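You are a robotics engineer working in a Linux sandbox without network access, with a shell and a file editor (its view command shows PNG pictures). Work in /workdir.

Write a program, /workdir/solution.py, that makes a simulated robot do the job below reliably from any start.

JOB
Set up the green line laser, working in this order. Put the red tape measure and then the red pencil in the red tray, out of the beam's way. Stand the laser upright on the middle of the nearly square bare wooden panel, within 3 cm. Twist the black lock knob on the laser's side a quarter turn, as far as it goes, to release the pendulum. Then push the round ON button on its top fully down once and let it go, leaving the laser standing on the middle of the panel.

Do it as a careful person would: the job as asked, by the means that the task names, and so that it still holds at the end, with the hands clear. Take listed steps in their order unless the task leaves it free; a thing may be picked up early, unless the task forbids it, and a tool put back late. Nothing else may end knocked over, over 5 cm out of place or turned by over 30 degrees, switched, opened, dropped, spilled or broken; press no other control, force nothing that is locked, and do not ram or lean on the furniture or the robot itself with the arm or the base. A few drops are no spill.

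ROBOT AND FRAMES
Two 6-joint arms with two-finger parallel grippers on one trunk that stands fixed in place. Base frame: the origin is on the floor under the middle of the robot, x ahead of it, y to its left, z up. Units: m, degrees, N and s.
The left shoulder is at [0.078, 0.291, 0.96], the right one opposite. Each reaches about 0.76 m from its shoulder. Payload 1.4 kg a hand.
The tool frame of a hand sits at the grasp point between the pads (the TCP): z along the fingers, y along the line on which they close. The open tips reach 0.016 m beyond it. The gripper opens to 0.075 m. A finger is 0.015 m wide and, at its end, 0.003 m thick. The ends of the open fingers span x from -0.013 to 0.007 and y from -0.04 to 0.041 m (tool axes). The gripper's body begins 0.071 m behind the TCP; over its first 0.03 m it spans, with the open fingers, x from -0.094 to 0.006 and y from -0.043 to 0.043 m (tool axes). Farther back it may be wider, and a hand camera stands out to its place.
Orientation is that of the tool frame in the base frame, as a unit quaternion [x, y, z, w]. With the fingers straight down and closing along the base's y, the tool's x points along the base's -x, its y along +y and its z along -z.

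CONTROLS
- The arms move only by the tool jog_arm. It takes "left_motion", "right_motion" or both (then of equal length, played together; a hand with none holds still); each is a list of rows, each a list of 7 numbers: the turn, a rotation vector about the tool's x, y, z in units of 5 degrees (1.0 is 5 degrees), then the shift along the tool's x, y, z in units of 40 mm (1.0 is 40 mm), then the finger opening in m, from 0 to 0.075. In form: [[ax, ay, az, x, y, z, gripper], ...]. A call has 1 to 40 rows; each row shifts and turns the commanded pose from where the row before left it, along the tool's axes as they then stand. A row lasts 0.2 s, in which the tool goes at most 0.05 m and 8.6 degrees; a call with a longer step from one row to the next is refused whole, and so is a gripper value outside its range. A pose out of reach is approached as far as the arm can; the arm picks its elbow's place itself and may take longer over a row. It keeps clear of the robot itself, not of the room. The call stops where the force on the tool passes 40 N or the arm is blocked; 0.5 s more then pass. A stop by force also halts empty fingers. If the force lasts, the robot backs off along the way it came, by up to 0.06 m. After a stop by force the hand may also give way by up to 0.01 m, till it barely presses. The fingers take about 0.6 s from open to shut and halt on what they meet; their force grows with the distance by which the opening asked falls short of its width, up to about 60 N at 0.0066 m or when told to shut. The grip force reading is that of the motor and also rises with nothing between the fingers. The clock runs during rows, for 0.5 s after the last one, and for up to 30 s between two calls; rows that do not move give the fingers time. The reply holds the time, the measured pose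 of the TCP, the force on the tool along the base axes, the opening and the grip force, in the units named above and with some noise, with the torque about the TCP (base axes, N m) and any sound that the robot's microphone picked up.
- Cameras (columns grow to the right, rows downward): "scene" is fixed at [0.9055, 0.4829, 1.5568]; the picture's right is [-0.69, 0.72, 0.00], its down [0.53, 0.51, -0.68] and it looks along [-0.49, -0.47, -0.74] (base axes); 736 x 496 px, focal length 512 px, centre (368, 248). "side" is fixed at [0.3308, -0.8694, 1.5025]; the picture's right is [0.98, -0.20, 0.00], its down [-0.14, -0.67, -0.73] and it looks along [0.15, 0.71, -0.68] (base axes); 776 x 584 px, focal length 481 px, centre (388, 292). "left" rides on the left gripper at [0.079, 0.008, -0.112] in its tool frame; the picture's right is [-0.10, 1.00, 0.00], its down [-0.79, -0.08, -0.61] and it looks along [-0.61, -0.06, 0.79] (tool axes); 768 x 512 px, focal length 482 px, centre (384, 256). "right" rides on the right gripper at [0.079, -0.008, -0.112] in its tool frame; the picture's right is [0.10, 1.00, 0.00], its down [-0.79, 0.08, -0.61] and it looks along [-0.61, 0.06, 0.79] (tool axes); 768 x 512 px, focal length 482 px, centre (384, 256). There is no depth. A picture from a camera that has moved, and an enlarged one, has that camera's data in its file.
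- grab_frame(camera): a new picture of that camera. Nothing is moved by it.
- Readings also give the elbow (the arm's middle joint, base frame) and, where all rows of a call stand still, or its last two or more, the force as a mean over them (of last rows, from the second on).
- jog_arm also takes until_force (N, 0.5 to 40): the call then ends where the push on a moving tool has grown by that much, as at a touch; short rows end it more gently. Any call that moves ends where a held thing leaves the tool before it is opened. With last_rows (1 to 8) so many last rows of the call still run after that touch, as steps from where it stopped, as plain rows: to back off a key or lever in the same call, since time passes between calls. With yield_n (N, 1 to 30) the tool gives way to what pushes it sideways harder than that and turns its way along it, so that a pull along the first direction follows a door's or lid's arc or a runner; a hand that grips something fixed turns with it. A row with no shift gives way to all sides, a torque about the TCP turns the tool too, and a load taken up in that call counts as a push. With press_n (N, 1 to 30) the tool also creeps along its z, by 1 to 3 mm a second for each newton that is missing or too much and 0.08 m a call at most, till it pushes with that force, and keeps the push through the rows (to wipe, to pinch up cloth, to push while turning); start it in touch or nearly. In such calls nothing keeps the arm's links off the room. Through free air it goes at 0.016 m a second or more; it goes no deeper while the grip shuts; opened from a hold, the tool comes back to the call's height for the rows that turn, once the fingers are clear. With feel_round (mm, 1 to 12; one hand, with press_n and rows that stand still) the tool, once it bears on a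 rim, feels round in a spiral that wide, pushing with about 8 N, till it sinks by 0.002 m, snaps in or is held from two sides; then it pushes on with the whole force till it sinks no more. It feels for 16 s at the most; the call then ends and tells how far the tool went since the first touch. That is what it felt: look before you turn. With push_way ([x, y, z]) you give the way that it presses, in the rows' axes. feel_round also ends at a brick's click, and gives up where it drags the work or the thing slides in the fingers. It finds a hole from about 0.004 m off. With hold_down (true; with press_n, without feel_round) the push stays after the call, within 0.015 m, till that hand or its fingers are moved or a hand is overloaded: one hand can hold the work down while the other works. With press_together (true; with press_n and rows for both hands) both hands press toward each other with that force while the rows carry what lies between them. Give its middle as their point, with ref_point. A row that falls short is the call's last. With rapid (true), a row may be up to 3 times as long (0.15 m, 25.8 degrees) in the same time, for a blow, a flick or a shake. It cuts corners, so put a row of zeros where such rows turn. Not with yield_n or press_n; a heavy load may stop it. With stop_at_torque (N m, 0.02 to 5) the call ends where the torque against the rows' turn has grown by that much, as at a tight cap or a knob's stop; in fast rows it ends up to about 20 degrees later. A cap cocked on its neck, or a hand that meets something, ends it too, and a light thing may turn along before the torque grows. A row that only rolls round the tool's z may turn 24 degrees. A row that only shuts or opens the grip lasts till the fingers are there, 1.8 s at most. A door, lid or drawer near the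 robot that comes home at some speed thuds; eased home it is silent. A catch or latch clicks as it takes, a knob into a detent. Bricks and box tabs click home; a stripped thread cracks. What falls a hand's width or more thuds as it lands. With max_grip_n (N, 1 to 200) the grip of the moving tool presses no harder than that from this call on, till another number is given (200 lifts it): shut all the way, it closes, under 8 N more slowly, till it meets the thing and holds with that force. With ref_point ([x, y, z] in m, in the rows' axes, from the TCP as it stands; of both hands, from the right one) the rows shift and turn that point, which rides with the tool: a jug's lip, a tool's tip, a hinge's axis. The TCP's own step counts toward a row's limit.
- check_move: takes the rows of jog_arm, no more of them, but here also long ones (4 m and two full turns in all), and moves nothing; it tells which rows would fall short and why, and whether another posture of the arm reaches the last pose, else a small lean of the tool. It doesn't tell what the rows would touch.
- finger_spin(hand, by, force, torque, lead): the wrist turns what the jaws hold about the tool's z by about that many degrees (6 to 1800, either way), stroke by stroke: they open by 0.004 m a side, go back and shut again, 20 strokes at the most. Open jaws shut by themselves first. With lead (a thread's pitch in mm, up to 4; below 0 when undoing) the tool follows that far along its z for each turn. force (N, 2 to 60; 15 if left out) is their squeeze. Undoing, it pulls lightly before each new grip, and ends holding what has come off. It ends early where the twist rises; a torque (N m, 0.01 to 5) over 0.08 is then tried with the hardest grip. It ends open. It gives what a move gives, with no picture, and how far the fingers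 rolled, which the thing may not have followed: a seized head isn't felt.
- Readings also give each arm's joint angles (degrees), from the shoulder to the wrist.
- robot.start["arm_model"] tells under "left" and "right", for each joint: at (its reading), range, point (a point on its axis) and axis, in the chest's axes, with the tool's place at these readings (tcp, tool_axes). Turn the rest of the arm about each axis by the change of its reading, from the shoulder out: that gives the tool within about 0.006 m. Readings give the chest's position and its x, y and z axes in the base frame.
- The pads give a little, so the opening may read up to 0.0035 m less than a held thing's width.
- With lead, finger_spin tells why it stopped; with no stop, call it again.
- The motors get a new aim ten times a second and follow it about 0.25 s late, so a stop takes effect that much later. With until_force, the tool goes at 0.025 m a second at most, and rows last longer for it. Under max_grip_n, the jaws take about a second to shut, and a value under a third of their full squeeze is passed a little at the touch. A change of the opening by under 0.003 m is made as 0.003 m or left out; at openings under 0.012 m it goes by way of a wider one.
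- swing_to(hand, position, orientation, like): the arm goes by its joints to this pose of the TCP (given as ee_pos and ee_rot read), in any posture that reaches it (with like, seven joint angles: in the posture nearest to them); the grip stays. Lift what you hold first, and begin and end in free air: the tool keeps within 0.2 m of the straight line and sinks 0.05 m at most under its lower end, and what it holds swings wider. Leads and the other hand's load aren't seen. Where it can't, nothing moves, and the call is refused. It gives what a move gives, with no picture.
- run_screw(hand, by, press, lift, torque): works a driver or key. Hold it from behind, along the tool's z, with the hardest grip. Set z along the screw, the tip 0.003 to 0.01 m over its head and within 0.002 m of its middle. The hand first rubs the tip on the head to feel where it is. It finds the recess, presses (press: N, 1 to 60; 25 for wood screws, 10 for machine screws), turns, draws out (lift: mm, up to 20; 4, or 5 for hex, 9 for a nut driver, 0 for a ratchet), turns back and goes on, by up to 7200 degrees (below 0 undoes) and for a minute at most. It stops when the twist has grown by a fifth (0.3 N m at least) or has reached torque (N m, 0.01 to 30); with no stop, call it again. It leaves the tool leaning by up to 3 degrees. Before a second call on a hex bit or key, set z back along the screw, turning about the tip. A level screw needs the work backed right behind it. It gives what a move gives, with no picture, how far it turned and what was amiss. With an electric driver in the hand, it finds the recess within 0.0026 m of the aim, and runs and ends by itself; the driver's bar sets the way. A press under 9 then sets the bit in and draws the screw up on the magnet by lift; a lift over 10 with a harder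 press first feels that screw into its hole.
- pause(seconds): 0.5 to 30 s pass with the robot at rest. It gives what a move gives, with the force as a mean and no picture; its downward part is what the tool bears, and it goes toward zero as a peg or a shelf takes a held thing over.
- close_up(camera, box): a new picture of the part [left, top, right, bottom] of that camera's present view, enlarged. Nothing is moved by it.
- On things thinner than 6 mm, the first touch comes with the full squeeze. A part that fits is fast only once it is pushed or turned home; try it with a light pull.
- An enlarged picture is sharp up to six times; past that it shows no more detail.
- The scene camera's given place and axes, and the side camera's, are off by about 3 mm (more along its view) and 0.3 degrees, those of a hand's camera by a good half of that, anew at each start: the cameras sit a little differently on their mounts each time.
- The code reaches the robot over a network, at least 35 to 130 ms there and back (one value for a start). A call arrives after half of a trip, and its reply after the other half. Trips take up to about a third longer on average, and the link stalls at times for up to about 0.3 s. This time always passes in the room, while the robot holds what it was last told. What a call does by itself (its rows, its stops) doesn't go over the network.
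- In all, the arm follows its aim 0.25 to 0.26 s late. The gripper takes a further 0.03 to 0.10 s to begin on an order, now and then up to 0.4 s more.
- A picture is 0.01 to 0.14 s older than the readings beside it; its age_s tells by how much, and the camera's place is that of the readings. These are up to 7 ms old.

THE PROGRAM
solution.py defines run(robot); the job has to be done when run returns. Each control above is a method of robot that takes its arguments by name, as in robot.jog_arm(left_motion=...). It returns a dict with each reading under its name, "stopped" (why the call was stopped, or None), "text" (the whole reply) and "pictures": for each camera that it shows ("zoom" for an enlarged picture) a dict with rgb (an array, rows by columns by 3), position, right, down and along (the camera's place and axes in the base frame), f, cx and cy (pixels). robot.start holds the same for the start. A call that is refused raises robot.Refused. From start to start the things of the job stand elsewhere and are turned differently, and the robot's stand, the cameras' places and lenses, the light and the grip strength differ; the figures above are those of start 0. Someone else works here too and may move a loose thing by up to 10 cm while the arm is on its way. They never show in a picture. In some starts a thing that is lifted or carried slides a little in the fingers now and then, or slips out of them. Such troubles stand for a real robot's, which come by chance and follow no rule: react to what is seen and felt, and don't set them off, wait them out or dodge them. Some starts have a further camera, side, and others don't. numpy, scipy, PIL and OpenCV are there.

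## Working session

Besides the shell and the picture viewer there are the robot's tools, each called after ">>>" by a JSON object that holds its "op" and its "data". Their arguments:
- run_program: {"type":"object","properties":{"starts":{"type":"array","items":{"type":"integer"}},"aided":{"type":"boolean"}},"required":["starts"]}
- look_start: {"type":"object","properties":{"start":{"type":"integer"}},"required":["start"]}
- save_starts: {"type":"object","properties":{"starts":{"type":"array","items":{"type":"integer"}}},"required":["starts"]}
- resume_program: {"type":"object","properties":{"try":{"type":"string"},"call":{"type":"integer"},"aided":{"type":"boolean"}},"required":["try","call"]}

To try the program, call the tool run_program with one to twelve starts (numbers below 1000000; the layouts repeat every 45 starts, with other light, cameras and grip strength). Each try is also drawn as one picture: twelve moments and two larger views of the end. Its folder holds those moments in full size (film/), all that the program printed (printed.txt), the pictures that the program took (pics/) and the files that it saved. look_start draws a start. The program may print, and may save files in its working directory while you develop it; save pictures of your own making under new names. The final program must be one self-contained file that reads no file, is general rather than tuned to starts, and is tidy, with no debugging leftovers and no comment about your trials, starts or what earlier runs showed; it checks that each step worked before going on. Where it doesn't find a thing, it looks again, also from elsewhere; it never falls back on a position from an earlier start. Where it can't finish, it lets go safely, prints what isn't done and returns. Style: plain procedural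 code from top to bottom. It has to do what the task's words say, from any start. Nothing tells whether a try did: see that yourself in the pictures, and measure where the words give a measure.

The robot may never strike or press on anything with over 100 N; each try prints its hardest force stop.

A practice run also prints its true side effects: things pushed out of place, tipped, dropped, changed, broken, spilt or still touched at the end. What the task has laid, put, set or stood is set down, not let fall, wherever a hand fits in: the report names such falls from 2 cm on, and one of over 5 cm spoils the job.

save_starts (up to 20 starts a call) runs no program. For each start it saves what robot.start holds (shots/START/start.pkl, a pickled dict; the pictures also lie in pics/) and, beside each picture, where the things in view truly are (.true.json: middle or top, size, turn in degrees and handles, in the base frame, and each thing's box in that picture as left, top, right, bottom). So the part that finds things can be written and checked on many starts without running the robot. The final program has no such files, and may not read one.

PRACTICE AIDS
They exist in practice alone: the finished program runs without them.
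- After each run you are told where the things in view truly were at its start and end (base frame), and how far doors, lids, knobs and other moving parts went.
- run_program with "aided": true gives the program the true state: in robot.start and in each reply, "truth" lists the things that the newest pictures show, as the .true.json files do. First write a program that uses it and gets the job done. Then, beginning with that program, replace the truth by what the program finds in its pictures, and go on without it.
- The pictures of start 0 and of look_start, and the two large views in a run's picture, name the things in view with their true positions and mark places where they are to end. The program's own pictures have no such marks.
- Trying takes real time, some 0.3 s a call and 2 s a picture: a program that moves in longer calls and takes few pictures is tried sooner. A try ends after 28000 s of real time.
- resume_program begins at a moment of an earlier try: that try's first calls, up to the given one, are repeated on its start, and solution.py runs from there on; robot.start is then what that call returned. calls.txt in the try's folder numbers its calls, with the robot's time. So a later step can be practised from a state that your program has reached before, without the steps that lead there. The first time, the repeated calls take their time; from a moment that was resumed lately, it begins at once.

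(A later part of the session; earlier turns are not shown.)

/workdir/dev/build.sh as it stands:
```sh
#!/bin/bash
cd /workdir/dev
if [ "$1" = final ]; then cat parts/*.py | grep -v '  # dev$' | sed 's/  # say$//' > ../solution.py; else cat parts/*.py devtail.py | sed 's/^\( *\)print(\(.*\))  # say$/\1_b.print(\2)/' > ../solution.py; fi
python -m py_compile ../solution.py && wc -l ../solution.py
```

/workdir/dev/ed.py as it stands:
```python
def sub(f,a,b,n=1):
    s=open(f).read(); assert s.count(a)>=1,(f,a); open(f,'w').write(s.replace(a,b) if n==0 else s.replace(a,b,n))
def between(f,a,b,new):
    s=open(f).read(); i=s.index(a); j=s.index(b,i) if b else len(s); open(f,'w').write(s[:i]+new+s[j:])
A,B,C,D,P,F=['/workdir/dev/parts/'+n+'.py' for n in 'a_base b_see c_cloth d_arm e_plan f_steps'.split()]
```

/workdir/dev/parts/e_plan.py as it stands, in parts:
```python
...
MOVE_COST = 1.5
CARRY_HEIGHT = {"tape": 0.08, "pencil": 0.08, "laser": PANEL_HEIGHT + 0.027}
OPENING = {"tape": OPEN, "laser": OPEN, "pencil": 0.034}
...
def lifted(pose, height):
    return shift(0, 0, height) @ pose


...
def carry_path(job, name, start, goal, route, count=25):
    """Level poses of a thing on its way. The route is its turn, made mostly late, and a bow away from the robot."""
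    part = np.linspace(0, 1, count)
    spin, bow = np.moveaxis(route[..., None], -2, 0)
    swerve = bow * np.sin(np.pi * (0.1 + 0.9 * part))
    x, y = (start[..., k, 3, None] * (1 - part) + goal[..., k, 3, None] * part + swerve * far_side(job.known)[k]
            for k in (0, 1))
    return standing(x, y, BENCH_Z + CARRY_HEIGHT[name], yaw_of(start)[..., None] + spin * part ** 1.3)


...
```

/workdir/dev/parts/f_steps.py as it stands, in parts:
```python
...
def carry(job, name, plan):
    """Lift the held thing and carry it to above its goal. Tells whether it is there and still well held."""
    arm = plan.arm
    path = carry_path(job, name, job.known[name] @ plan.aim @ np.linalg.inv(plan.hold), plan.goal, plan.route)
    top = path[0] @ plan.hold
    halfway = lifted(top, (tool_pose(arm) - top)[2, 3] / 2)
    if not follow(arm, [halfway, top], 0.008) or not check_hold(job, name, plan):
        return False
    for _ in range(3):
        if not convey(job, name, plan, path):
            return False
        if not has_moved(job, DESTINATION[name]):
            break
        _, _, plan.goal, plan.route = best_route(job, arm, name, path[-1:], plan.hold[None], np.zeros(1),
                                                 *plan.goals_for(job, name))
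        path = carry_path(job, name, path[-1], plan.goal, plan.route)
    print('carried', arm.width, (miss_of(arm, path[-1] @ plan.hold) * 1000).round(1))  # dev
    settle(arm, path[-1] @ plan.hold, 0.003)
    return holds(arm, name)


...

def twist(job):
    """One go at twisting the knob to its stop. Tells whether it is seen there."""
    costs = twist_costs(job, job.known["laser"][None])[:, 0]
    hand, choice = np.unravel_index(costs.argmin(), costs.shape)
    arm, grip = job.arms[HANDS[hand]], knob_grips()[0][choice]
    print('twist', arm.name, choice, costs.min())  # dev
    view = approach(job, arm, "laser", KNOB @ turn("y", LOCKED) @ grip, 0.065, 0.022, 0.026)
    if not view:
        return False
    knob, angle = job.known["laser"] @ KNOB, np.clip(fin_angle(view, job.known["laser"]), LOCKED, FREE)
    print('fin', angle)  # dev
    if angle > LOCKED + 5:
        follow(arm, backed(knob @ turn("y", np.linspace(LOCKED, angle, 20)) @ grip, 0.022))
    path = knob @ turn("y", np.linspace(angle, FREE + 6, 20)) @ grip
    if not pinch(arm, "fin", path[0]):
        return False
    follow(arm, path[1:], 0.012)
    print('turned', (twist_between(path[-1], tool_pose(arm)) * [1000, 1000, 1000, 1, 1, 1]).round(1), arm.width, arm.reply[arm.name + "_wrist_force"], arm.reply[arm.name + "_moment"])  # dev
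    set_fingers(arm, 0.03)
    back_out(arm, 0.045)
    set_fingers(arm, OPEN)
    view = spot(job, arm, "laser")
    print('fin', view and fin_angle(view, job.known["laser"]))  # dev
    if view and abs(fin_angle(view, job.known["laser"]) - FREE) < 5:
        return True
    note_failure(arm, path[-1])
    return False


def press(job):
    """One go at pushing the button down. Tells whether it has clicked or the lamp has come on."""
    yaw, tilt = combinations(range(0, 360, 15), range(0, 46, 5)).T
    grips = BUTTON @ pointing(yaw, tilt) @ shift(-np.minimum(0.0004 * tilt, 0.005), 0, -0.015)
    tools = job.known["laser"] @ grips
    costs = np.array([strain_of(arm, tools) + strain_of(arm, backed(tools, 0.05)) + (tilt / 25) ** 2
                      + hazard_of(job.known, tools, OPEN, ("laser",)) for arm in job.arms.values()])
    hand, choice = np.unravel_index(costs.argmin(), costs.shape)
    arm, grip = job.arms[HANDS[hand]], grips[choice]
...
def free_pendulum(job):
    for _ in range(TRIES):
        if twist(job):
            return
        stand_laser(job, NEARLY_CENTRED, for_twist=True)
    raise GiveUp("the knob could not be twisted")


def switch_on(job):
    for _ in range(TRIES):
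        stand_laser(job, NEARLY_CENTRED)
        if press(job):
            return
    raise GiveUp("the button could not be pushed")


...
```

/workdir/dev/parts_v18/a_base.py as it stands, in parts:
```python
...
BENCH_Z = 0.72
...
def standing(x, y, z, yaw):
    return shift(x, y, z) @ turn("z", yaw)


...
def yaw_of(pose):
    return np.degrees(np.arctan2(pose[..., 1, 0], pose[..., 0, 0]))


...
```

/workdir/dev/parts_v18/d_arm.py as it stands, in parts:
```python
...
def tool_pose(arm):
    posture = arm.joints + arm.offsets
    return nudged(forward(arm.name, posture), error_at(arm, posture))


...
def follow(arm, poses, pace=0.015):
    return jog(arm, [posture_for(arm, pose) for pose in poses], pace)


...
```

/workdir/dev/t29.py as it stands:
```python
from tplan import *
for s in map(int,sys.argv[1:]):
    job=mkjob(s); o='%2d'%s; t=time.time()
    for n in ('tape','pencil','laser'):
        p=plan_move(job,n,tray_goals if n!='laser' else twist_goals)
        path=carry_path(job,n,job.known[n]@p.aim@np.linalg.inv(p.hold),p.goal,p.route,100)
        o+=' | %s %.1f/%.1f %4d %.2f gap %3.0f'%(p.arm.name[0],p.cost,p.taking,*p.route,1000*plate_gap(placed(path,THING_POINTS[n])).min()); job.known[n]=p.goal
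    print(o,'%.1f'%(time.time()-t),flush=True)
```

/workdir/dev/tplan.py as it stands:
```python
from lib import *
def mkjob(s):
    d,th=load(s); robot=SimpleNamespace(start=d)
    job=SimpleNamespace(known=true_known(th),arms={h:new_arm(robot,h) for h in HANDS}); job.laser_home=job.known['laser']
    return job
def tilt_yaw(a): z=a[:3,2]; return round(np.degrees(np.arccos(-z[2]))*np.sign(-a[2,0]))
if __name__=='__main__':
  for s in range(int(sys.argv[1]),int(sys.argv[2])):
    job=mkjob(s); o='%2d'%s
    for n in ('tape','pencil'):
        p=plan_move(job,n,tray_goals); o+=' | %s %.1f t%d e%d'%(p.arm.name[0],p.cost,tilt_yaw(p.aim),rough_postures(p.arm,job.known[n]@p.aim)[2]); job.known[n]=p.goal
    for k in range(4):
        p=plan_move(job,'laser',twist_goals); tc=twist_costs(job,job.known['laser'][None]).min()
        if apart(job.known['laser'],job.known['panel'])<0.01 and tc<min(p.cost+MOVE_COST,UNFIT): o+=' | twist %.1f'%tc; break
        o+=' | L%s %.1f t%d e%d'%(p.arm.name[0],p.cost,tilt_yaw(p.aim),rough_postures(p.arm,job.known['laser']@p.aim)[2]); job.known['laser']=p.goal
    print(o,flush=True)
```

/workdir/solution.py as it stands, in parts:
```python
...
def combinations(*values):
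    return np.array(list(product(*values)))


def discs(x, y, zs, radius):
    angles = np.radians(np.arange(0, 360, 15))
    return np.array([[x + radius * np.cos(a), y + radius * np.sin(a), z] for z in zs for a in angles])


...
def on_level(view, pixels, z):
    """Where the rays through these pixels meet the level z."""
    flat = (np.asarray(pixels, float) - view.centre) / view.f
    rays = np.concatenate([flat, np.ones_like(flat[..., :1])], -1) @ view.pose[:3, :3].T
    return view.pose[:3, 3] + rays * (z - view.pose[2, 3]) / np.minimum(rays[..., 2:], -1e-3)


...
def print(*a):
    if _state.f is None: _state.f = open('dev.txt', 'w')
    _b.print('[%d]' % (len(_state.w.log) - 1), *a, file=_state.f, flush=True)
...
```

View /workdir/runs/033_start162/film.png

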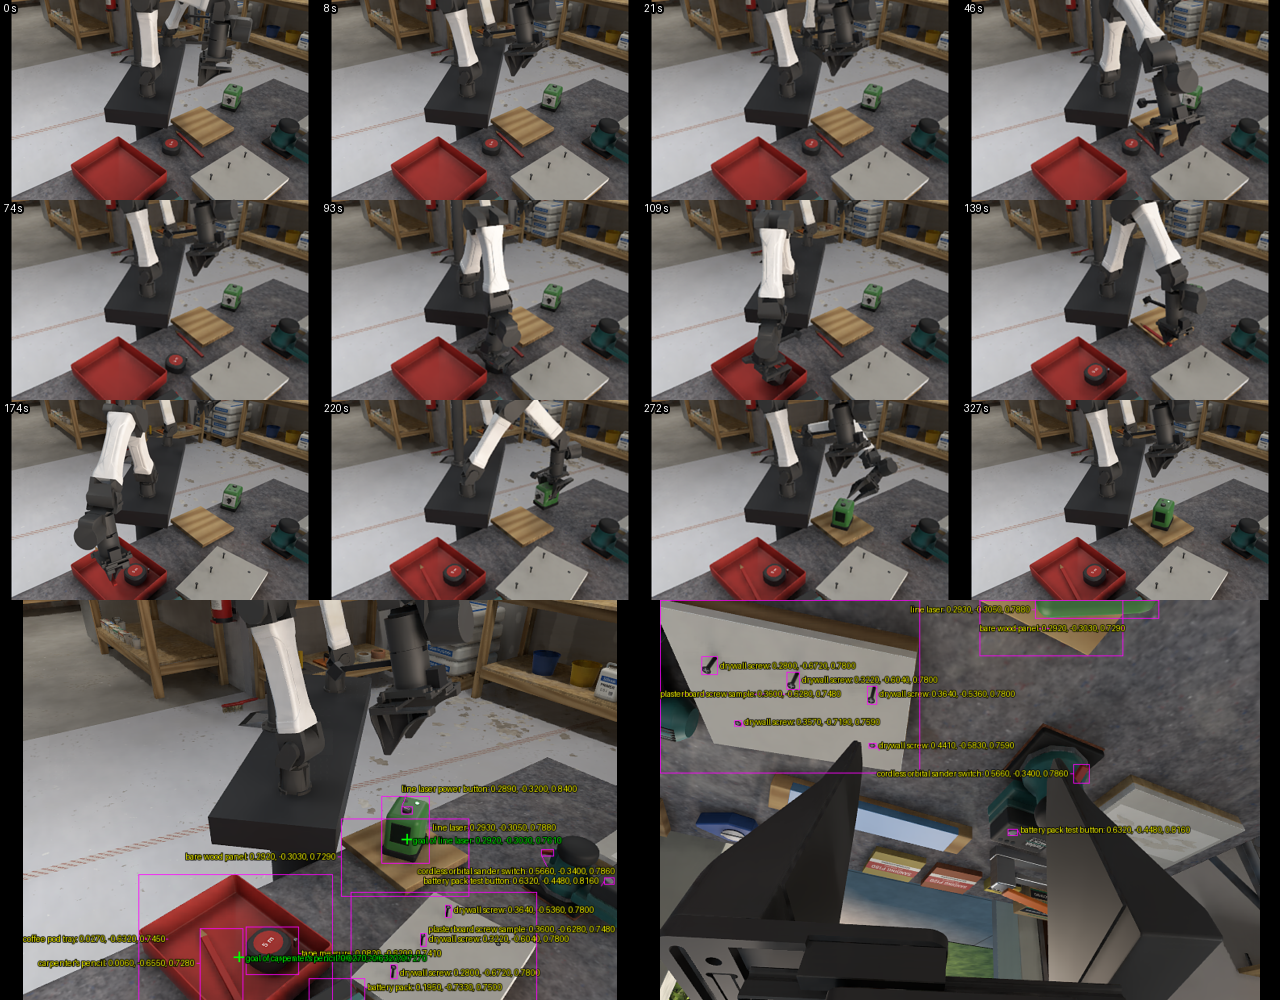

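```bash
cd /workdir/dev; export OMP_NUM_THREADS=1; python - <<'E'
from ed import *
sub(P,'''    """Level poses of a thing on its way. The route is its turn, made mostly late, and a bow away from the robot."""''','''    """Level poses of a thing on its way. The route is its turn, made mostly late, and a bow up and off the robot."""''')
sub(P,'''    return standing(x, y, BENCH_Z + CARRY_HEIGHT[name], yaw_of(start)[..., None] + spin * part ** 1.3)''','''    return standing(x, y, BENCH_Z + CARRY_HEIGHT[name] + swerve / 2, yaw_of(start)[..., None] + spin * part ** 1.3)''')
sub(P,'"pencil": 0.08, "laser": PANEL','"pencil": 0.095, "laser": PANEL')
sub(F,'''    halfway = lifted(top, (tool_pose(arm) - top)[2, 3] / 2)
    if not follow(arm, [halfway, top], 0.008)''','''    low = lifted(top, 0.6 * (tool_pose(arm) - top)[2, 3])
    if not follow(arm, [low, top], 0.008)''')
E
./build.sh; python t29.py $(seq 0 44) | cut -c1-100; awk 'length>120{print FILENAME":"FNR": "length}' parts/*.py | wc -l;  grep -v '# dev$' -n parts/*.py | awk -F: '{l=$0; sub(/^[^:]*:[^:]*:/,"",l); if(length(l)>120) print $1":"$2": "l}'
```

```text
1600 ../solution.py
 0 | r 0.2/0.1   -5 0.00 gap 304 | r 1.1/0.3  -46 0.00 gap 252 | l 3.2/0.3  -58 0.00 gap 321 0.9
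 1 | r 0.9/0.7   65 0.00 gap 291 | r 1.2/0.2  -99 0.00 gap 165 | l 1.7/0.2 -141 0.00 gap 256 0.8
 2 | r 1.0/0.5   19 0.00 gap 224 | r 0.7/0.4    0 0.00 gap 265 | l 1.3/0.9  -40 0.00 gap 264 0.9
 3 | r 0.4/0.3   23 0.00 gap 236 | r 2.1/0.8  -46 0.00 gap 287 | l 2.2/0.7 -107 0.00 gap 230 0.8
 4 | r 0.6/0.3   -8 0.00 gap 255 | r 2.1/1.4  -61 0.00 gap 220 | l 1.0/0.3    5 0.00 gap 228 0.8
 5 | r 0.7/0.1  -11 0.00 gap 336 | r 0.7/0.4   22 0.00 gap 218 | l 2.6/0.1  -27 0.00 gap 201 0.8
 6 | r 1.4/0.5  -51 0.00 gap 366 | r 0.8/0.5  -20 0.00 gap 263 | l 1.8/1.5   56 0.00 gap 334 0.9
 7 | r 0.3/0.1    1 0.00 gap 310 | r 1.0/0.2  -80 0.00 gap 197 | l 2.5/1.3   76 0.00 gap 239 0.8
 8 | r 0.7/0.5  -33 0.00 gap 304 | r 1.5/0.9   23 0.00 gap 181 | l 2.8/0.4    3 0.00 gap 262 0.8
 9 | r 0.3/0.2   11 0.00 gap 207 | r 1.4/0.5 -106 0.00 gap 238 | l 3.7/0.9 -132 0.00 gap 303 0.8
10 | r 1.2/0.5  -29 0.00 gap 267 | r 1.5/0.1  -21 0.00 gap 263 | l 0.3/0.1  -21 0.00 gap 298 0.9
11 | r 0.7/0.2   13 0.00 gap 205 | r 1.2/0.4  -37 0.00 gap 232 | l 1.8/0.9   64 0.00 gap 255 0.9
12 | r 0.5/0.4  -15 0.00 gap 230 | r 1.0/0.2   69 0.00 gap 147 | l 2.7/0.1  -91 0.00 gap 250 0.8
13 | r 0.8/0.6   49 0.00 gap 222 | r 1.1/0.2  -64 0.00 gap 275 | l 0.5/0.3   10 0.00 gap 247 0.9
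14 | r 1.0/0.3  -24 0.00 gap 307 | r 54.9/27.8  -45 0.00 gap 343 | l 0.4/0.1  -51 0.00 gap 292 1.0
15 | r 1.0/0.4    9 0.00 gap 267 | r 0.7/0.3   60 0.00 gap 199 | l 0.7/0.1   -1 0.00 gap 172 1.1
16 | r 0.3/0.1   20 0.00 gap 292 | r 1.1/0.4  -35 0.00 gap 252 | l 0.4/0.4   16 0.00 gap 262 0.9
17 | r 0.9/0.8    9 0.00 gap 261 | r 0.9/0.3  -79 0.00 gap 202 | l 0.5/0.0   28 0.00 gap 172 1.0
18 | r 0.7/0.1    2 0.00 gap 315 | r 0.8/0.5   25 0.00 gap 155 | l 2.2/0.5  148 0.00 gap 179 0.9
19 | r 1.1/0.5   17 0.00 gap 374 | r 1.0/0.5  -76 0.00 gap 260 | l 0.5/0.3  -45 0.00 gap 360 0.9
20 | r 0.2/0.1    4 0.00 gap 326 | r 1.3/0.5   32 0.00 gap 282 | l 2.1/1.7  -60 0.00 gap 351 0.8
21 | r 0.9/0.2  -70 0.00 gap 187 | r 1.0/0.2  -10 0.00 gap 215 | l 1.0/0.3   63 0.00 gap 186 1.0
22 | r 0.7/0.5   45 0.00 gap 325 | r 1.2/0.9   37 0.00 gap 300 | l 0.3/0.1   -6 0.00 gap 244 0.8
23 | r 0.8/0.3   10 0.00 gap 311 | r 0.8/0.4   43 0.00 gap 246 | l 1.3/0.4  -31 0.00 gap 217 0.9
24 | r 0.7/0.4   -9 0.00 gap 287 | r 1.1/0.4  -12 0.00 gap 187 | l 1.1/0.2 -100 0.00 gap 213 0.8
25 | r 0.8/0.2    7 0.00 gap 392 | r 0.7/0.3  -65 0.00 gap 296 | l 3.3/0.2 -109 0.00 gap 263 0.8
26 | r 0.6/0.2  -13 0.00 gap 186 | r 0.9/0.4   58 0.00 gap 188 | r 2.9/0.6   65 0.00 gap 180 0.8
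27 | r 5.7/2.8  -52 0.08 gap  15 | r 4.9/1.6  -15 0.08 gap  18 | r 2.9/0.3 -173 0.00 gap  77 4.2
28 | r 1.2/0.5   24 0.00 gap 262 | r 0.9/0.4  -87 0.00 gap 222 | l 1.1/0.5 -116 0.00 gap 199 0.9
29 | r 1.0/0.5   13 0.00 gap 322 | r 1.4/0.3   26 0.00 gap 272 | l 5.5/0.1  -82 0.00 gap 267 1.0
30 | r 1.1/0.5  -21 0.00 gap 264 | r 0.9/0.3    4 0.00 gap 171 | l 3.1/0.3   66 0.00 gap 234 1.0
31 | r 1.4/0.8  -15 0.00 gap 348 | r 0.9/0.4    4 0.00 gap 217 | l 4.2/0.8 -158 0.00 gap 312 0.9
32 | r 0.8/0.3    5 0.00 gap 315 | r 1.1/0.4  -38 0.00 gap 181 | l 0.4/0.1  -58 0.00 gap 258 0.8
33 | r 0.6/0.3   38 0.00 gap 228 | r 1.9/0.8   -5 0.00 gap 209 | l 1.4/0.1 -135 0.00 gap 172 0.8
34 | r 0.8/0.3   28 0.00 gap 279 | r 1.2/0.3   64 0.00 gap 198 | l 0.8/0.2    2 0.00 gap 175 0.9
35 | r 0.9/0.2  -20 0.00 gap 300 | r 1.3/0.1  -12 0.00 gap 284 | l 4.6/0.9  -79 0.00 gap 278 0.9
36 | r 0.4/0.3  -25 0.00 gap 236 | r 5.7/3.0   -3 0.00 gap 365 | l 3.9/0.5 -153 0.00 gap 211 0.7
37 | r 0.6/0.5  -28 0.00 gap 309 | r 5.5/2.4  -13 0.00 gap 355 | l 0.6/0.4   -5 0.00 gap 280 0.8
38 | r 0.9/0.4   14 0.00 gap 212 | r 0.7/0.4   12 0.00 gap 255 | l 1.2/0.8   74 0.00 gap 206 0.9
39 | r 1.2/0.7   20 0.00 gap 376 | r 0.9/0.4    4 0.00 gap 259 | l 0.6/0.4   55 0.00 gap 295 0.8
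40 | r 1.0/0.4  -24 0.00 gap 204 | r 1.5/0.9  -80 0.00 gap 221 | l 2.3/0.3  -40 0.00 gap 176 1.0
41 | r 0.2/0.1   -6 0.00 gap 264 | r 2.8/0.6  -40 0.00 gap 348 | l 0.5/0.4   34 0.00 gap 244 0.8
42 | r 0.8/0.6   -4 0.00 gap 267 | r 1.2/0.9   26 0.00 gap 138 | l 1.4/0.4  -35 0.00 gap 173 0.8
43 | r 0.8/0.3    2 0.00 gap 300 | r 0.7/0.4   20 0.00 gap 191 | l 0.8/0.5   27 0.00 gap 246 0.9
44 | r 0.8/0.3    0 0.00 gap 273 | r 0.7/0.4   30 0.00 gap 227 | l 0.4/0.2  -50 0.00 gap 247 0.9
16
parts/c_cloth.py:40:         places = on_level(view, combinations(np.linspace(*box[::2], 4), np.linspace(*box[1::2], 4), [0])[:, :2], BENCH_Z)
parts/e_plan.py:10: THING_POINTS = {"tape": discs(0, 0, (0.01,), 0.038)[::2], "laser": combinations((-0.035, 0.035), (-0.06, 0.045), (0.03,)),
parts/f_steps.py:320:     """Turn a thing that is too far for a good grip by pushing one end with the shut fingers. Tells whether it was tried."""
```

```bash
cd /workdir/dev; export OMP_NUM_THREADS=1; python - <<'E'
from ed import *
sub(C,'''        places = on_level(view, combinations(np.linspace(*box[::2], 4), np.linspace(*box[1::2], 4), [0])[:, :2], BENCH_Z)
''','''        places = on_level(view, combinations(np.linspace(*box[::2], 4), np.linspace(*box[1::2], 4)), BENCH_Z)
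''')
sub(P,'''THING_POINTS = {"tape": discs(0, 0, (0.01,), 0.038)[::2], "laser": combinations((-0.035, 0.035), (-0.06, 0.045), (0.03,)),
''','''THING_POINTS = {"tape": discs(0, 0, (0.01,), 0.038)[::2],
                "laser": combinations((-0.035, 0.035), (-0.06, 0.045), (0.03,)),
''')
sub(F,'''    """Turn a thing that is too far for a good grip by pushing one end with the shut fingers. Tells whether it was tried."""''','''    """Turn a thing that is too far for a good grip, by pushing one end with the shut fingers. False if it can't."""''')
E
./build.sh final; cd ..; python -m pyflakes solution.py 2>&1 | head; python -m pycodestyle --max-line-length=120 solution.py 2>&1 | head; awk 'length>120' solution.py; python - <<'E'
import ast,re
src=open('/workdir/solution.py').read(); t=ast.parse(src)
names=[n.name for n in t.body if isinstance(n,(ast.FunctionDef,ast.ClassDef))]+[x.id for n in t.body if isinstance(n,ast.Assign) for tg in n.targets for x in ast.walk(tg) if isinstance(x,ast.Name)]
for n in names:
    if len(re.findall(r'\b%s\b'%n,src))<2: print('unused',n)
for f in t.body:
    if isinstance(f,ast.FunctionDef):
        st={x.id for x in ast.walk(f) if isinstance(x,ast.Name) and isinstance(x.ctx,ast.Store)}|{a.arg for a in f.args.args}
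        ld={x.id for x in ast.walk(f) if isinstance(x,ast.Name) and isinstance(x.ctx,ast.Load)}
        u=st-ld-{'_'}
        if u: print(f.name,'unused',u)
        sh=st&set(names)
        if sh: print(f.name,'shadows',sh)
print([ (i,l) for i,l in enumerate(src.split('\n')) if '#' in l and not l.startswith('# ---')])
print(re.findall(r'\n{4,}',src))
print(re.findall(r'.*print.*',src))
E
```

```text
1514 ../solution.py
python3.13: No module named pyflakes
python3.13: No module named pycodestyle
nudged shadows {'twist'}
glide shadows {'twist'}
route_costs shadows {'holds'}
best_route shadows {'holds'}
plan_move shadows {'holds'}
panel_goals unused {'name'}
twist_goals shadows {'holds'}
[(121, '# For each thing: its colour, the convex part that has this colour, marks of other colours on it'), (122, '# with the way they face, its half extents and height, and the turn after which it looks the same.'), (135, '# Hue, its spread, least saturation, least value, and the mix of r, g and b that measures the colour.'), (524, "# By joint: heading, shoulder, elbow, and the wrist's pitch, yaw and roll."), (534, "# The edge of an open finger as its hand's camera sees it, in the tool's frame."), (916, '    # The shutting fingers swing the thing into line with them, which must not press it against another.'), (1143, '        # Its long sides fit anywhere along their line.'), (1183, "# Where the fingertips start, on the thing's side toward the arm, how far they go away from the arm, and their tilts.")]
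[]
['        print(f"Stopped, as {trouble}. Not done: {\', \'.join(to_do)}.")']
```

```bash
cd /workdir/dev; export OMP_NUM_THREADS=1; python - <<'E'
import re
from ed import *
s=open(F).read()
s=re.sub(r'\bholds\((arm|plan\.arm), ',r'is_holding(\1, ',s)
s=s.replace('def twist(job)','def twist_knob(job)').replace('if twist(job)','if twist_knob(job)').replace('def press(job)','def push_button(job)').replace('if press(job)','if push_button(job)')
open(F,'w').write(s)
E
grep -n 'holds\b\|is_holding\|twist_knob\|push_button' parts/f_steps.py | cut -c1-170; grep -v '# dev$' parts/*.py -h | awk 'length>120'; ./build.sh
```

```text
219:def is_holding(arm, name):
229:        if is_holding(arm, name):
240:    if name != "laser" or not is_holding(plan.arm, name):
241:        return is_holding(plan.arm, name)
277:        free = is_holding(arm, name) and follow(arm, tools[start + 1:], 0.02)
280:        if is_holding(arm, name):
306:    return is_holding(arm, name)
312:    arrived = glide(arm, lifted(goal, 0.012), 0.01) and glide(arm, lifted(goal, -0.004), 0.004) and is_holding(arm, name)
345:    """Lower what the hand holds till it rests on something."""
366:    if not (carry(job, name, plan) and put_down(name, plan)) and is_holding(arm, name):
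426:def twist_knob(job):
455:def push_button(job):
494:        if twist_knob(job):
503:        if push_button(job):
521:    """Set down whatever a hand still holds, and take both hands away."""
    arrived = glide(arm, lifted(goal, 0.012), 0.01) and glide(arm, lifted(goal, -0.004), 0.004) and is_holding(arm, name)
1601 ../solution.py
```

>>> {"op": "run_program", "data": {"starts": [162,117,353,354,355,356,357,358,359,360]}}

```text
start 162: the program ran to its end; ended at 258 s after 202 calls; force stops 0; side effects: none; picture: runs/034_start162/film.png
truly, at the start (base frame, m): tape measure middle [0.184, -0.464, 0.737], turned 78.0 degrees; coffee pod tray middle [0.03, -0.629, 0.745], turned 146.0 degrees; carpenter's pencil middle [0.245, -0.422, 0.724], turned 131.0 degrees; line laser middle [0.427, -0.12, 0.77], turned -22.0 degrees; bare wood panel middle [0.292, -0.303, 0.729], turned 45.0 degrees; laser pendulum lock middle [0.407, -0.171, 0.778], turned to 0.0 degrees (shut 0.0, open 90.0); line laser power button middle [0.433, -0.106, 0.822], slid to -0.0 (shut 0.0, open 0.004); drywall screw middle [0.435, -0.52, 0.78], slid to 0.0 (shut 0.0, open 0.021); drywall screw middle [0.378, -0.576, 0.78], slid to 0.0 (shut 0.0, open 0.021); drywall screw middle [0.322, -0.633, 0.78], slid to 0.0 (shut 0.0, open 0.021); cordless orbital sander switch middle [0.566, -0.34, 0.786], turned to -0.0 degrees (shut 0.0, open 50.0); plasterboard screw sample middle [0.41, -0.608, 0.748], turned -135.0 degrees; drywall screw middle [0.499, -0.583, 0.759], slid to 0.021 (shut 0.0, open 0.021); battery pack release latch middle [0.229, -0.693, 0.75], turned to -0.0 degrees (shut 0.0, open 14.0); battery pack test button middle [0.632, -0.448, 0.816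], slid to -0.0 (shut 0.0, open 0.004); cordless orbital sander middle [0.623, -0.397, 0.779], turned -135.0 degrees
truly, at the end (base frame, m): tape measure middle [0.085, -0.618, 0.741], turned 42.0 degrees; coffee pod tray middle [0.03, -0.629, 0.745], turned 146.0 degrees; carpenter's pencil middle [0.031, -0.645, 0.728], turned 116.0 degrees; line laser middle [0.294, -0.302, 0.788], turned 166.0 degrees; bare wood panel middle [0.292, -0.303, 0.729], turned 45.0 degrees; laser pendulum lock middle [0.307, -0.249, 0.796], turned to 90.0 degrees (shut 0.0, open 90.0); line laser power button middle [0.29, -0.316, 0.84], slid to -0.0 (shut 0.0, open 0.004); drywall screw middle [0.435, -0.52, 0.78], slid to 0.0 (shut 0.0, open 0.021); drywall screw middle [0.378, -0.576, 0.78], slid to 0.0 (shut 0.0, open 0.021); drywall screw middle [0.322, -0.633, 0.78], slid to 0.0 (shut 0.0, open 0.021); plasterboard screw sample middle [0.41, -0.608, 0.748], turned -135.0 degrees; cordless orbital sander switch middle [0.566, -0.34, 0.786], turned to -0.0 degrees (shut 0.0, open 50.0); drywall screw middle [0.499, -0.583, 0.759], slid to 0.021 (shut 0.0, open 0.021); battery pack release latch middle [0.229, -0.693, 0.75], turned to -0.0 degrees (shut 0.0, open 14.0); drywall screw middle [0.385, -0.697, 0.759], slid to 0.021 (shut 0.0, open 0.021); battery pack test button middle [0.632, -0.448, 0.816], slid to -0.0 (shut 0.0, open 0.004)
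truly, parts that move: laser pendulum lock turns from 0 (shut) to 90 (open) degrees: 0 at the start, 0 to 90 on the way, 90 at the end; line laser power button slides from 0 (shut) to 4 (open) mm: -0 at the start, -0 to 4 on the way, -0 at the end; drywall screw slides from 0 (shut) to 21 (open) mm: 0 at the start, 0 to 21 on the way, 21 at the end; cordless orbital sander switch turns from 0 (shut) to 50 (open) degrees: -0 at the start, -0 to -0 on the way, -0 at the end; battery pack release latch turns from 0 (shut) to 14 (open) degrees: -0 at the start, -0 to -0 on the way, -0 at the end; battery pack test button slides from 0 (shut) to 4 (open) mm: -0 at the start, -0 to -0 on the way, -0 at the end; cordless drill driver trigger slides from 0 (shut) to 8 (open) mm: -0 at the start, -0 to -0 on the way, -0 at the end; cordless orbital sander dust fan turns from 0 (shut) to 360 (open) degrees: 0 at the start, 0 to 0 on the way, 0 at the end

start 117: the program ran to its end; ended at 257 s after 190 calls; force stops 0; side effects: none; picture: runs/034_start117/film.png
truly, at the start (base frame, m): tape measure middle [0.184, -0.464, 0.737], turned 78.0 degrees; coffee pod tray middle [0.03, -0.629, 0.745], turned 146.0 degrees; carpenter's pencil middle [0.245, -0.422, 0.724], turned 131.0 degrees; line laser middle [0.427, -0.12, 0.77], turned -22.0 degrees; bare wood panel middle [0.292, -0.303, 0.729], turned 45.0 degrees; laser pendulum lock middle [0.407, -0.171, 0.778], turned to 0.0 degrees (shut 0.0, open 90.0); line laser power button middle [0.433, -0.106, 0.822], slid to -0.0 (shut 0.0, open 0.004); drywall screw middle [0.435, -0.52, 0.78], slid to 0.0 (shut 0.0, open 0.021); drywall screw middle [0.378, -0.576, 0.78], slid to 0.0 (shut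 0.0, open 0.021); drywall screw middle [0.322, -0.633, 0.78], slid to 0.0 (shut 0.0, open 0.021); cordless orbital sander switch middle [0.566, -0.34, 0.786], turned to -0.0 degrees (shut 0.0, open 50.0); plasterboard screw sample middle [0.41, -0.608, 0.748], turned -135.0 degrees; drywall screw middle [0.499, -0.583, 0.759], slid to 0.021 (shut 0.0, open 0.021); battery pack test button middle [0.632, -0.448, 0.816], slid to -0.0 (shut 0.0, open 0.004); cordless orbital sander middle [0.623, -0.397, 0.779], turned -135.0 degrees; cordless orbital sander dust fan middle [0.601, -0.375, 0.742], turned to 0.0 degrees (shut 0.0, open 360.0)
truly, at the end (base frame, m): tape measure middle [0.083, -0.625, 0.741], turned 26.0 degrees; coffee pod tray middle [0.027, -0.631, 0.745], turned 145.0 degrees; carpenter's pencil middle [0.031, -0.649, 0.728], turned 115.0 degrees; line laser middle [0.295, -0.302, 0.788], turned 165.0 degrees; bare wood panel middle [0.292, -0.303, 0.729], turned 45.0 degrees; laser pendulum lock middle [0.309, -0.25, 0.796], turned to 90.0 degrees (shut 0.0, open 90.0); line laser power button middle [0.291, -0.317, 0.84], slid to -0.0 (shut 0.0, open 0.004); drywall screw middle [0.435, -0.52, 0.78], slid to 0.0 (shut 0.0, open 0.021); drywall screw middle [0.378, -0.576, 0.78], slid to 0.0 (shut 0.0, open 0.021); drywall screw middle [0.322, -0.633, 0.78], slid to 0.0 (shut 0.0, open 0.021); plasterboard screw sample middle [0.41, -0.608, 0.748], turned -135.0 degrees; cordless orbital sander switch middle [0.566, -0.34, 0.786], turned to -0.0 degrees (shut 0.0, open 50.0); drywall screw middle [0.499, -0.583, 0.759], slid to 0.021 (shut 0.0, open 0.021); battery pack release latch middle [0.229, -0.693, 0.75], turned to -0.0 degrees (shut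 0.0, open 14.0); drywall screw middle [0.385, -0.697, 0.759], slid to 0.021 (shut 0.0, open 0.021); battery pack test button middle [0.632, -0.448, 0.816], slid to -0.0 (shut 0.0, open 0.004)
truly, parts that move: laser pendulum lock turns from 0 (shut) to 90 (open) degrees: 0 at the start, 0 to 90 on the way, 90 at the end; line laser power button slides from 0 (shut) to 4 (open) mm: -0 at the start, -0 to 4 on the way, -0 at the end; drywall screw slides from 0 (shut) to 21 (open) mm: 0 at the start, 0 to 21 on the way, 21 at the end; cordless orbital sander switch turns from 0 (shut) to 50 (open) degrees: -0 at the start, -0 to -0 on the way, -0 at the end; battery pack test button slides from 0 (shut) to 4 (open) mm: -0 at the start, -0 to -0 on the way, -0 at the end; cordless orbital sander dust fan turns from 0 (shut) to 360 (open) degrees: 0 at the start, 0 to 0 on the way, 0 at the end; battery pack release latch turns from 0 (shut) to 14 (open) degrees: -0 at the start, -0 to -0 on the way, -0 at the end; cordless drill driver trigger slides from 0 (shut) to 8 (open) mm: -0 at the start, -0 to -0 on the way, -0 at the end

start 353: the program ran to its end; ended at 273 s after 218 calls; force stops 0; side effects: none; picture: runs/034_start353/film.png
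truly, at the start (base frame, m): tape measure middle [0.421, -0.18, 0.737], turned -32.0 degrees; coffee pod tray middle [0.517, -0.42, 0.745], turned 177.0 degrees; carpenter's pencil middle [0.569, -0.156, 0.724], turned 0.0 degrees; line laser middle [0.416, 0.298, 0.77], turned 173.0 degrees; bare wood panel middle [0.559, 0.064, 0.729], turned 170.0 degrees; laser pendulum lock middle [0.423, 0.352, 0.778], turned to 0.0 degrees (shut 0.0, open 90.0); line laser power button middle [0.414, 0.283, 0.822], slid to -0.0 (shut 0.0, open 0.004)
truly, at the end (base frame, m): tape measure middle [0.58, -0.449, 0.741], turned -17.0 degrees; coffee pod tray middle [0.517, -0.42, 0.745], turned 177.0 degrees; carpenter's pencil middle [0.531, -0.389, 0.728], turned 12.0 degrees; line laser middle [0.559, 0.065, 0.788], turned -113.0 degrees; bare wood panel middle [0.559, 0.064, 0.729], turned 170.0 degrees; laser pendulum lock middle [0.509, 0.086, 0.796], turned to 90.0 degrees (shut 0.0, open 90.0); line laser power button middle [0.573, 0.059, 0.84], slid to -0.0 (shut 0.0, open 0.004)
truly, parts that move: laser pendulum lock turns from 0 (shut) to 90 (open) degrees: 0 at the start, 0 to 90 on the way, 90 at the end; line laser power button slides from 0 (shut) to 4 (open) mm: -0 at the start, -0 to 4 on the way, -0 at the end; cordless orbital sander switch turns from 0 (shut) to 50 (open) degrees: -0 at the start, -0 to -0 on the way, -0 at the end; cordless orbital sander dust fan turns from 0 (shut) to 360 (open) degrees: 0 at the start, 0 to 0 on the way, 0 at the end; drywall screw slides from 0 (shut) to 21 (open) mm: 0 at the start, 0 to 21 on the way, 0 at the end; battery pack test button slides from 0 (shut) to 4 (open) mm: -0 at the start, -0 to -0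 on the way, -0 at the end; battery pack release latch turns from 0 (shut) to 14 (open) degrees: -0 at the start, -0 to -0 on the way, -0 at the end; cordless drill driver trigger slides from 0 (shut) to 8 (open) mm: -0 at the start, -0 to -0 on the way, -0 at the end

start 354: the program ran to its end; ended at 270 s after 205 calls; force stops 0; side effects: none; picture: runs/034_start354/film.png
truly, at the start (base frame, m): tape measure middle [0.637, -0.286, 0.737], turned -48.0 degrees; coffee pod tray middle [0.521, -0.463, 0.745], turned 179.0 degrees; carpenter's pencil middle [0.609, -0.18, 0.724], turned 10.0 degrees; line laser middle [0.533, 0.187, 0.77], turned -175.0 degrees; bare wood panel middle [0.534, -0.021, 0.729], turned 97.0 degrees; laser pendulum lock middle [0.528, 0.241, 0.778], turned to 0.0 degrees (shut 0.0, open 90.0); line laser power button middle [0.534, 0.172, 0.822], slid to -0.0 (shut 0.0, open 0.004)
truly, at the end (base frame, m): tape measure middle [0.584, -0.489, 0.741], turned -15.0 degrees; coffee pod tray middle [0.521, -0.463, 0.745], turned 179.0 degrees; carpenter's pencil middle [0.535, -0.429, 0.728], turned 14.0 degrees; line laser middle [0.534, -0.021, 0.788], turned -120.0 degrees; bare wood panel middle [0.534, -0.021, 0.729], turned 97.0 degrees; laser pendulum lock middle [0.487, 0.007, 0.796], turned to 90.0 degrees (shut 0.0, open 90.0); line laser power button middle [0.547, -0.028, 0.84], slid to -0.0 (shut 0.0, open 0.004)
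truly, parts that move: laser pendulum lock turns from 0 (shut) to 90 (open) degrees: 0 at the start, 0 to 90 on the way, 90 at the end; line laser power button slides from 0 (shut) to 4 (open) mm: -0 at the start, -0 to 4 on the way, -0 at the end; cordless orbital sander switch turns from 0 (shut) to 50 (open) degrees: -0 at the start, -0 to -0 on the way, -0 at the end; cordless orbital sander dust fan turns from 0 (shut) to 360 (open) degrees: 0 at the start, 0 to 0 on the way, 0 at the end; drywall screw slides from 0 (shut) to 21 (open) mm: 0 at the start, 0 to 21 on the way, 21 at the end; battery pack test button slides from 0 (shut) to 4 (open) mm: -0 at the start, -0 to -0 on the way, -0 at the end; battery pack release latch turns from 0 (shut) to 14 (open) degrees: -0 at the start, -0 to -0 on the way, -0 at the end; cordless drill driver trigger slides from 0 (shut) to 8 (open) mm: -0 at the start, -0 to -0 on the way, -0 at the end

start 355: the program ran to its end; ended at 256 s after 207 calls; force stops 0; side effects: none; picture: runs/034_start355/film.png
truly, at the start (base frame, m): tape measure middle [0.411, -0.273, 0.737], turned -45.0 degrees; coffee pod tray middle [0.469, -0.503, 0.745], turned 6.0 degrees; carpenter's pencil middle [0.554, -0.093, 0.724], turned 86.0 degrees; line laser middle [0.449, 0.348, 0.77], turned 10.0 degrees; bare wood panel middle [0.406, -0.01, 0.729], turned 7.0 degrees; laser pendulum lock middle [0.459, 0.294, 0.778], turned to 0.0 degrees (shut 0.0, open 90.0); line laser power button middle [0.447, 0.363, 0.822], slid to -0.0 (shut 0.0, open 0.004); cordless orbital sander switch middle [0.64, 0.16, 0.786], turned to -0.0 degrees (shut 0.0, open 50.0)
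truly, at the end (base frame, m): tape measure middle [0.526, -0.483, 0.741], turned -68.0 degrees; coffee pod tray middle [0.469, -0.505, 0.745], turned 7.0 degrees; carpenter's pencil middle [0.479, -0.539, 0.728], turned -9.0 degrees; line laser middle [0.409, -0.008, 0.788], turned -29.0 degrees; bare wood panel middle [0.406, -0.01, 0.729], turned 7.0 degrees; laser pendulum lock middle [0.382, -0.055, 0.796], turned to 90.0 degrees (shut 0.0, open 90.0); line laser power button middle [0.416, 0.005, 0.84], slid to -0.0 (shut 0.0, open 0.004)
truly, parts that move: laser pendulum lock turns from 0 (shut) to 90 (open) degrees: 0 at the start, 0 to 90 on the way, 90 at the end; line laser power button slides from 0 (shut) to 4 (open) mm: -0 at the start, -0 to 4 on the way, -0 at the end; cordless orbital sander switch turns from 0 (shut) to 50 (open) degrees: -0 at the start, -0 to -0 on the way, -0 at the end; cordless orbital sander dust fan turns from 0 (shut) to 360 (open) degrees: 0 at the start, 0 to 0 on the way, 0 at the end; drywall screw slides from 0 (shut) to 21 (open) mm: 0 at the start, 0 to 21 on the way, 0 at the end; battery pack test button slides from 0 (shut) to 4 (open) mm: -0 at the start, -0 to -0 on the way, -0 at the end; battery pack release latch turns from 0 (shut) to 14 (open) degrees: -0 at the start, -0 to -0 on the way, -0 at the end; cordless drill driver trigger slides from 0 (shut) to 8 (open) mm: -0 at the start, -0 to -0 on the way, -0 at the end

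start 356: the program ran to its end; ended at 241 s after 189 calls; force stops 0; side effects: none; picture: runs/034_start356/film.png
truly, at the start (base frame, m): tape measure middle [0.472, -0.189, 0.737], turned 95.0 degrees; coffee pod tray middle [0.611, -0.406, 0.745], turned -91.0 degrees; carpenter's pencil middle [0.617, -0.223, 0.724], turned -171.0 degrees; line laser middle [0.476, 0.32, 0.77], turned -147.0 degrees; bare wood panel middle [0.586, 0.103, 0.729], turned 59.0 degrees; laser pendulum lock middle [0.446, 0.365, 0.778], turned to 0.0 degrees (shut 0.0, open 90.0); line laser power button middle [0.484, 0.307, 0.822], slid to -0.0 (shut 0.0, open 0.004)
truly, at the end (base frame, m): tape measure middle [0.583, -0.362, 0.741], turned 90.0 degrees; coffee pod tray middle [0.611, -0.407, 0.745], turned -91.0 degrees; carpenter's pencil middle [0.602, -0.462, 0.728], turned 148.0 degrees; line laser middle [0.585, 0.104, 0.788], turned -115.0 degrees; bare wood panel middle [0.586, 0.103, 0.729], turned 59.0 degrees; laser pendulum lock middle [0.536, 0.127, 0.796], turned to 90.0 degrees (shut 0.0, open 90.0); line laser power button middle [0.598, 0.097, 0.84], slid to -0.0 (shut 0.0, open 0.004)
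truly, parts that move: laser pendulum lock turns from 0 (shut) to 90 (open) degrees: 0 at the start, 0 to 90 on the way, 90 at the end; line laser power button slides from 0 (shut) to 4 (open) mm: -0 at the start, -0 to 4 on the way, -0 at the end; cordless orbital sander switch turns from 0 (shut) to 50 (open) degrees: -0 at the start, -0 to -0 on the way, -0 at the end; cordless orbital sander dust fan turns from 0 (shut) to 360 (open) degrees: 0 at the start, 0 to 0 on the way, 0 at the end; drywall screw slides from 0 (shut) to 21 (open) mm: 0 at the start, 0 to 21 on the way, 0 at the end; battery pack test button slides from 0 (shut) to 4 (open) mm: -0 at the start, -0 to -0 on the way, -0 at the end; battery pack release latch turns from 0 (shut) to 14 (open) degrees: -0 at the start, -0 to -0 on the way, -0 at the end; cordless drill driver trigger slides from 0 (shut) to 8 (open) mm: -0 at the start, -0 to -0 on the way, -0 at the end

start 357: the program ran to its end; ended at 263 s after 204 calls; force stops 0; side effects: none; picture: runs/034_start357/film.png
truly, at the start (base frame, m): tape measure middle [0.5, -0.387, 0.737], turned -180.0 degrees; coffee pod tray middle [0.477, -0.587, 0.745], turned -109.0 degrees; carpenter's pencil middle [0.404, -0.196, 0.724], turned 0.0 degrees; line laser middle [0.4, 0.241, 0.77], turned -25.0 degrees; bare wood panel middle [0.453, -0.027, 0.729], turned -53.0 degrees; laser pendulum lock middle [0.378, 0.192, 0.778], turned to 0.0 degrees (shut 0.0, open 90.0); line laser power button middle [0.406, 0.254, 0.822], slid to -0.0 (shut 0.0, open 0.004); cordless orbital sander switch middle [0.64, 0.11, 0.786], turned to -0.0 degrees (shut 0.0, open 50.0)
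truly, at the end (base frame, m): tape measure middle [0.457, -0.537, 0.741], turned 176.0 degrees; coffee pod tray middle [0.477, -0.587, 0.745], turned -109.0 degrees; carpenter's pencil middle [0.47, -0.621, 0.728], turned 11.0 degrees; line laser middle [0.452, -0.022, 0.788], turned -121.0 degrees; bare wood panel middle [0.453, -0.027, 0.729], turned -53.0 degrees; laser pendulum lock middle [0.405, 0.006, 0.796], turned to 90.0 degrees (shut 0.0, open 90.0); line laser power button middle [0.465, -0.03, 0.84], slid to -0.0 (shut 0.0, open 0.004)
truly, parts that move: laser pendulum lock turns from 0 (shut) to 90 (open) degrees: 0 at the start, 0 to 90 on the way, 90 at the end; line laser power button slides from 0 (shut) to 4 (open) mm: -0 at the start, -0 to 4 on the way, -0 at the end; cordless orbital sander switch turns from 0 (shut) to 50 (open) degrees: -0 at the start, -0 to -0 on the way, -0 at the end; cordless orbital sander dust fan turns from 0 (shut) to 360 (open) degrees: 0 at the start, 0 to 0 on the way, 0 at the end; drywall screw slides from 0 (shut) to 21 (open) mm: 0 at the start, 0 to 21 on the way, 0 at the end; battery pack test button slides from 0 (shut) to 4 (open) mm: -0 at the start, -0 to -0 on the way, -0 at the end; battery pack release latch turns from 0 (shut) to 14 (open) degrees: -0 at the start, -0 to -0 on the way, -0 at the end; cordless drill driver trigger slides from 0 (shut) to 8 (open) mm: -0 at the start, -0 to -0 on the way, -0 at the end

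start 358: the program ran to its end; ended at 243 s after 199 calls; force stops 0; side effects: none; picture: runs/034_start358/film.png
truly, at the start (base frame, m): tape measure middle [0.507, -0.32, 0.737], turned 165.0 degrees; coffee pod tray middle [0.515, -0.503, 0.745], turned -178.0 degrees; carpenter's pencil middle [0.457, -0.196, 0.724], turned -3.0 degrees; line laser middle [0.597, 0.179, 0.77], turned -155.0 degrees; bare wood panel middle [0.485, -0.029, 0.729], turned 4.0 degrees; laser pendulum lock middle [0.574, 0.228, 0.778], turned to 0.0 degrees (shut 0.0, open 90.0); line laser power button middle [0.603, 0.165, 0.822], slid to -0.0 (shut 0.0, open 0.004)
truly, at the end (base frame, m): tape measure middle [0.577, -0.528, 0.741], turned 167.0 degrees; coffee pod tray middle [0.516, -0.506, 0.745], turned -178.0 degrees; carpenter's pencil middle [0.525, -0.473, 0.728], turned 17.0 degrees; line laser middle [0.491, -0.03, 0.788], turned -129.0 degrees; bare wood panel middle [0.485, -0.029, 0.729], turned 4.0 degrees; laser pendulum lock middle [0.449, 0.004, 0.796], turned to 90.0 degrees (shut 0.0, open 90.0); line laser power button middle [0.502, -0.04, 0.84], slid to -0.0 (shut 0.0, open 0.004)
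truly, parts that move: laser pendulum lock turns from 0 (shut) to 90 (open) degrees: 0 at the start, 0 to 90 on the way, 90 at the end; line laser power button slides from 0 (shut) to 4 (open) mm: -0 at the start, -0 to 4 on the way, -0 at the end; cordless orbital sander switch turns from 0 (shut) to 50 (open) degrees: -0 at the start, -0 to -0 on the way, -0 at the end; cordless orbital sander dust fan turns from 0 (shut) to 360 (open) degrees: 0 at the start, 0 to 0 on the way, 0 at the end; drywall screw slides from 0 (shut) to 21 (open) mm: 0 at the start, 0 to 21 on the way, 21 at the end; battery pack test button slides from 0 (shut) to 4 (open) mm: -0 at the start, -0 to -0 on the way, -0 at the end; battery pack release latch turns from 0 (shut) to 14 (open) degrees: -0 at the start, -0 to -0 on the way, -0 at the end; cordless drill driver trigger slides from 0 (shut) to 8 (open) mm: -0 at the start, -0 to -0 on the way, -0 at the end

start 359: the program ran to its end; ended at 270 s after 209 calls; force stops 0; side effects: none; picture: runs/034_start359/film.png
truly, at the start (base frame, m): tape measure middle [0.48, -0.23, 0.737], turned 162.0 degrees; coffee pod tray middle [0.495, -0.422, 0.745], turned 177.0 degrees; carpenter's pencil middle [0.488, -0.14, 0.724], turned 162.0 degrees; line laser middle [0.485, 0.296, 0.77], turned -70.0 degrees; bare wood panel middle [0.528, 0.048, 0.729], turned 69.0 degrees; laser pendulum lock middle [0.434, 0.277, 0.778], turned to 0.0 degrees (shut 0.0, open 90.0); line laser power button middle [0.499, 0.301, 0.822], slid to -0.0 (shut 0.0, open 0.004); cordless orbital sander switch middle [0.69, 0.16, 0.786], turned to -0.0 degrees (shut 0.0, open 50.0)
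truly, at the end (base frame, m): tape measure middle [0.534, -0.389, 0.741], turned 162.0 degrees; coffee pod tray middle [0.495, -0.422, 0.745], turned 177.0 degrees; carpenter's pencil middle [0.485, -0.46, 0.728], turned 162.0 degrees; line laser middle [0.528, 0.048, 0.788], turned -124.0 degrees; bare wood panel middle [0.528, 0.048, 0.729], turned 69.0 degrees; laser pendulum lock middle [0.483, 0.079, 0.796], turned to 90.0 degrees (shut 0.0, open 90.0); line laser power button middle [0.54, 0.04, 0.84], slid to -0.0 (shut 0.0, open 0.004)
truly, parts that move: laser pendulum lock turns from 0 (shut) to 90 (open) degrees: 0 at the start, 0 to 90 on the way, 90 at the end; line laser power button slides from 0 (shut) to 4 (open) mm: -0 at the start, -0 to 4 on the way, -0 at the end; cordless orbital sander switch turns from 0 (shut) to 50 (open) degrees: -0 at the start, -0 to -0 on the way, -0 at the end; cordless orbital sander dust fan turns from 0 (shut) to 360 (open) degrees: 0 at the start, 0 to 0 on the way, 0 at the end; drywall screw slides from 0 (shut) to 21 (open) mm: 0 at the start, 0 to 21 on the way, 0 at the end; battery pack test button slides from 0 (shut) to 4 (open) mm: -0 at the start, -0 to -0 on the way, -0 at the end; battery pack release latch turns from 0 (shut) to 14 (open) degrees: -0 at the start, -0 to -0 on the way, -0 at the end; cordless drill driver trigger slides from 0 (shut) to 8 (open) mm: -0 at the start, -0 to -0 on the way, -0 at the end

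start 360: the program ran to its end; ended at 306 s after 235 calls; force stops 0; side effects: none; picture: runs/034_start360/film.png
truly, at the start (base frame, m): tape measure middle [0.527, -0.222, 0.737], turned 4.0 degrees; coffee pod tray middle [0.531, -0.45, 0.745], turned 104.0 degrees; carpenter's pencil middle [0.518, -0.14, 0.724], turned 180.0 degrees; line laser middle [0.559, 0.309, 0.77], turned 58.0 degrees; bare wood panel middle [0.533, 0.065, 0.729], turned -90.0 degrees; laser pendulum lock middle [0.605, 0.28, 0.778], turned to 0.0 degrees (shut 0.0, open 90.0); line laser power button middle [0.546, 0.317, 0.822], slid to -0.0 (shut 0.0, open 0.004); cordless orbital sander switch middle [0.69, 0.16, 0.786], turned to -0.0 degrees (shut 0.0, open 50.0)
truly, at the end (base frame, m): tape measure middle [0.577, -0.481, 0.741], turned 0.0 degrees; coffee pod tray middle [0.53, -0.451, 0.745], turned 105.0 degrees; carpenter's pencil middle [0.497, -0.45, 0.728], turned 105.0 degrees; line laser middle [0.537, 0.068, 0.788], turned -68.0 degrees; bare wood panel middle [0.533, 0.065, 0.729], turned -90.0 degrees; laser pendulum lock middle [0.487, 0.047, 0.796], turned to 90.0 degrees (shut 0.0, open 90.0); line laser power button middle [0.551, 0.073, 0.84], slid to -0.0 (shut 0.0, open 0.004)
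truly, parts that move: laser pendulum lock turns from 0 (shut) to 90 (open) degrees: 0 at the start, 0 to 90 on the way, 90 at the end; line laser power button slides from 0 (shut) to 4 (open) mm: -0 at the start, -0 to 4 on the way, -0 at the end; cordless orbital sander switch turns from 0 (shut) to 50 (open) degrees: -0 at the start, -0 to -0 on the way, -0 at the end; cordless orbital sander dust fan turns from 0 (shut) to 360 (open) degrees: 0 at the start, 0 to 0 on the way, 0 at the end; battery pack test button slides from 0 (shut) to 4 (open) mm: -0 at the start, -0 to -0 on the way, -0 at the end; battery pack release latch turns from 0 (shut) to 14 (open) degrees: -0 at the start, -0 to -0 on the way, -0 at the end; drywall screw slides from 0 (shut) to 21 (open) mm: 0 at the start, 0 to 21 on the way, 0 at the end; cordless drill driver trigger slides from 0 (shut) to 8 (open) mm: -0 at the start, -0 to -0 on the way, -0 at the end
```

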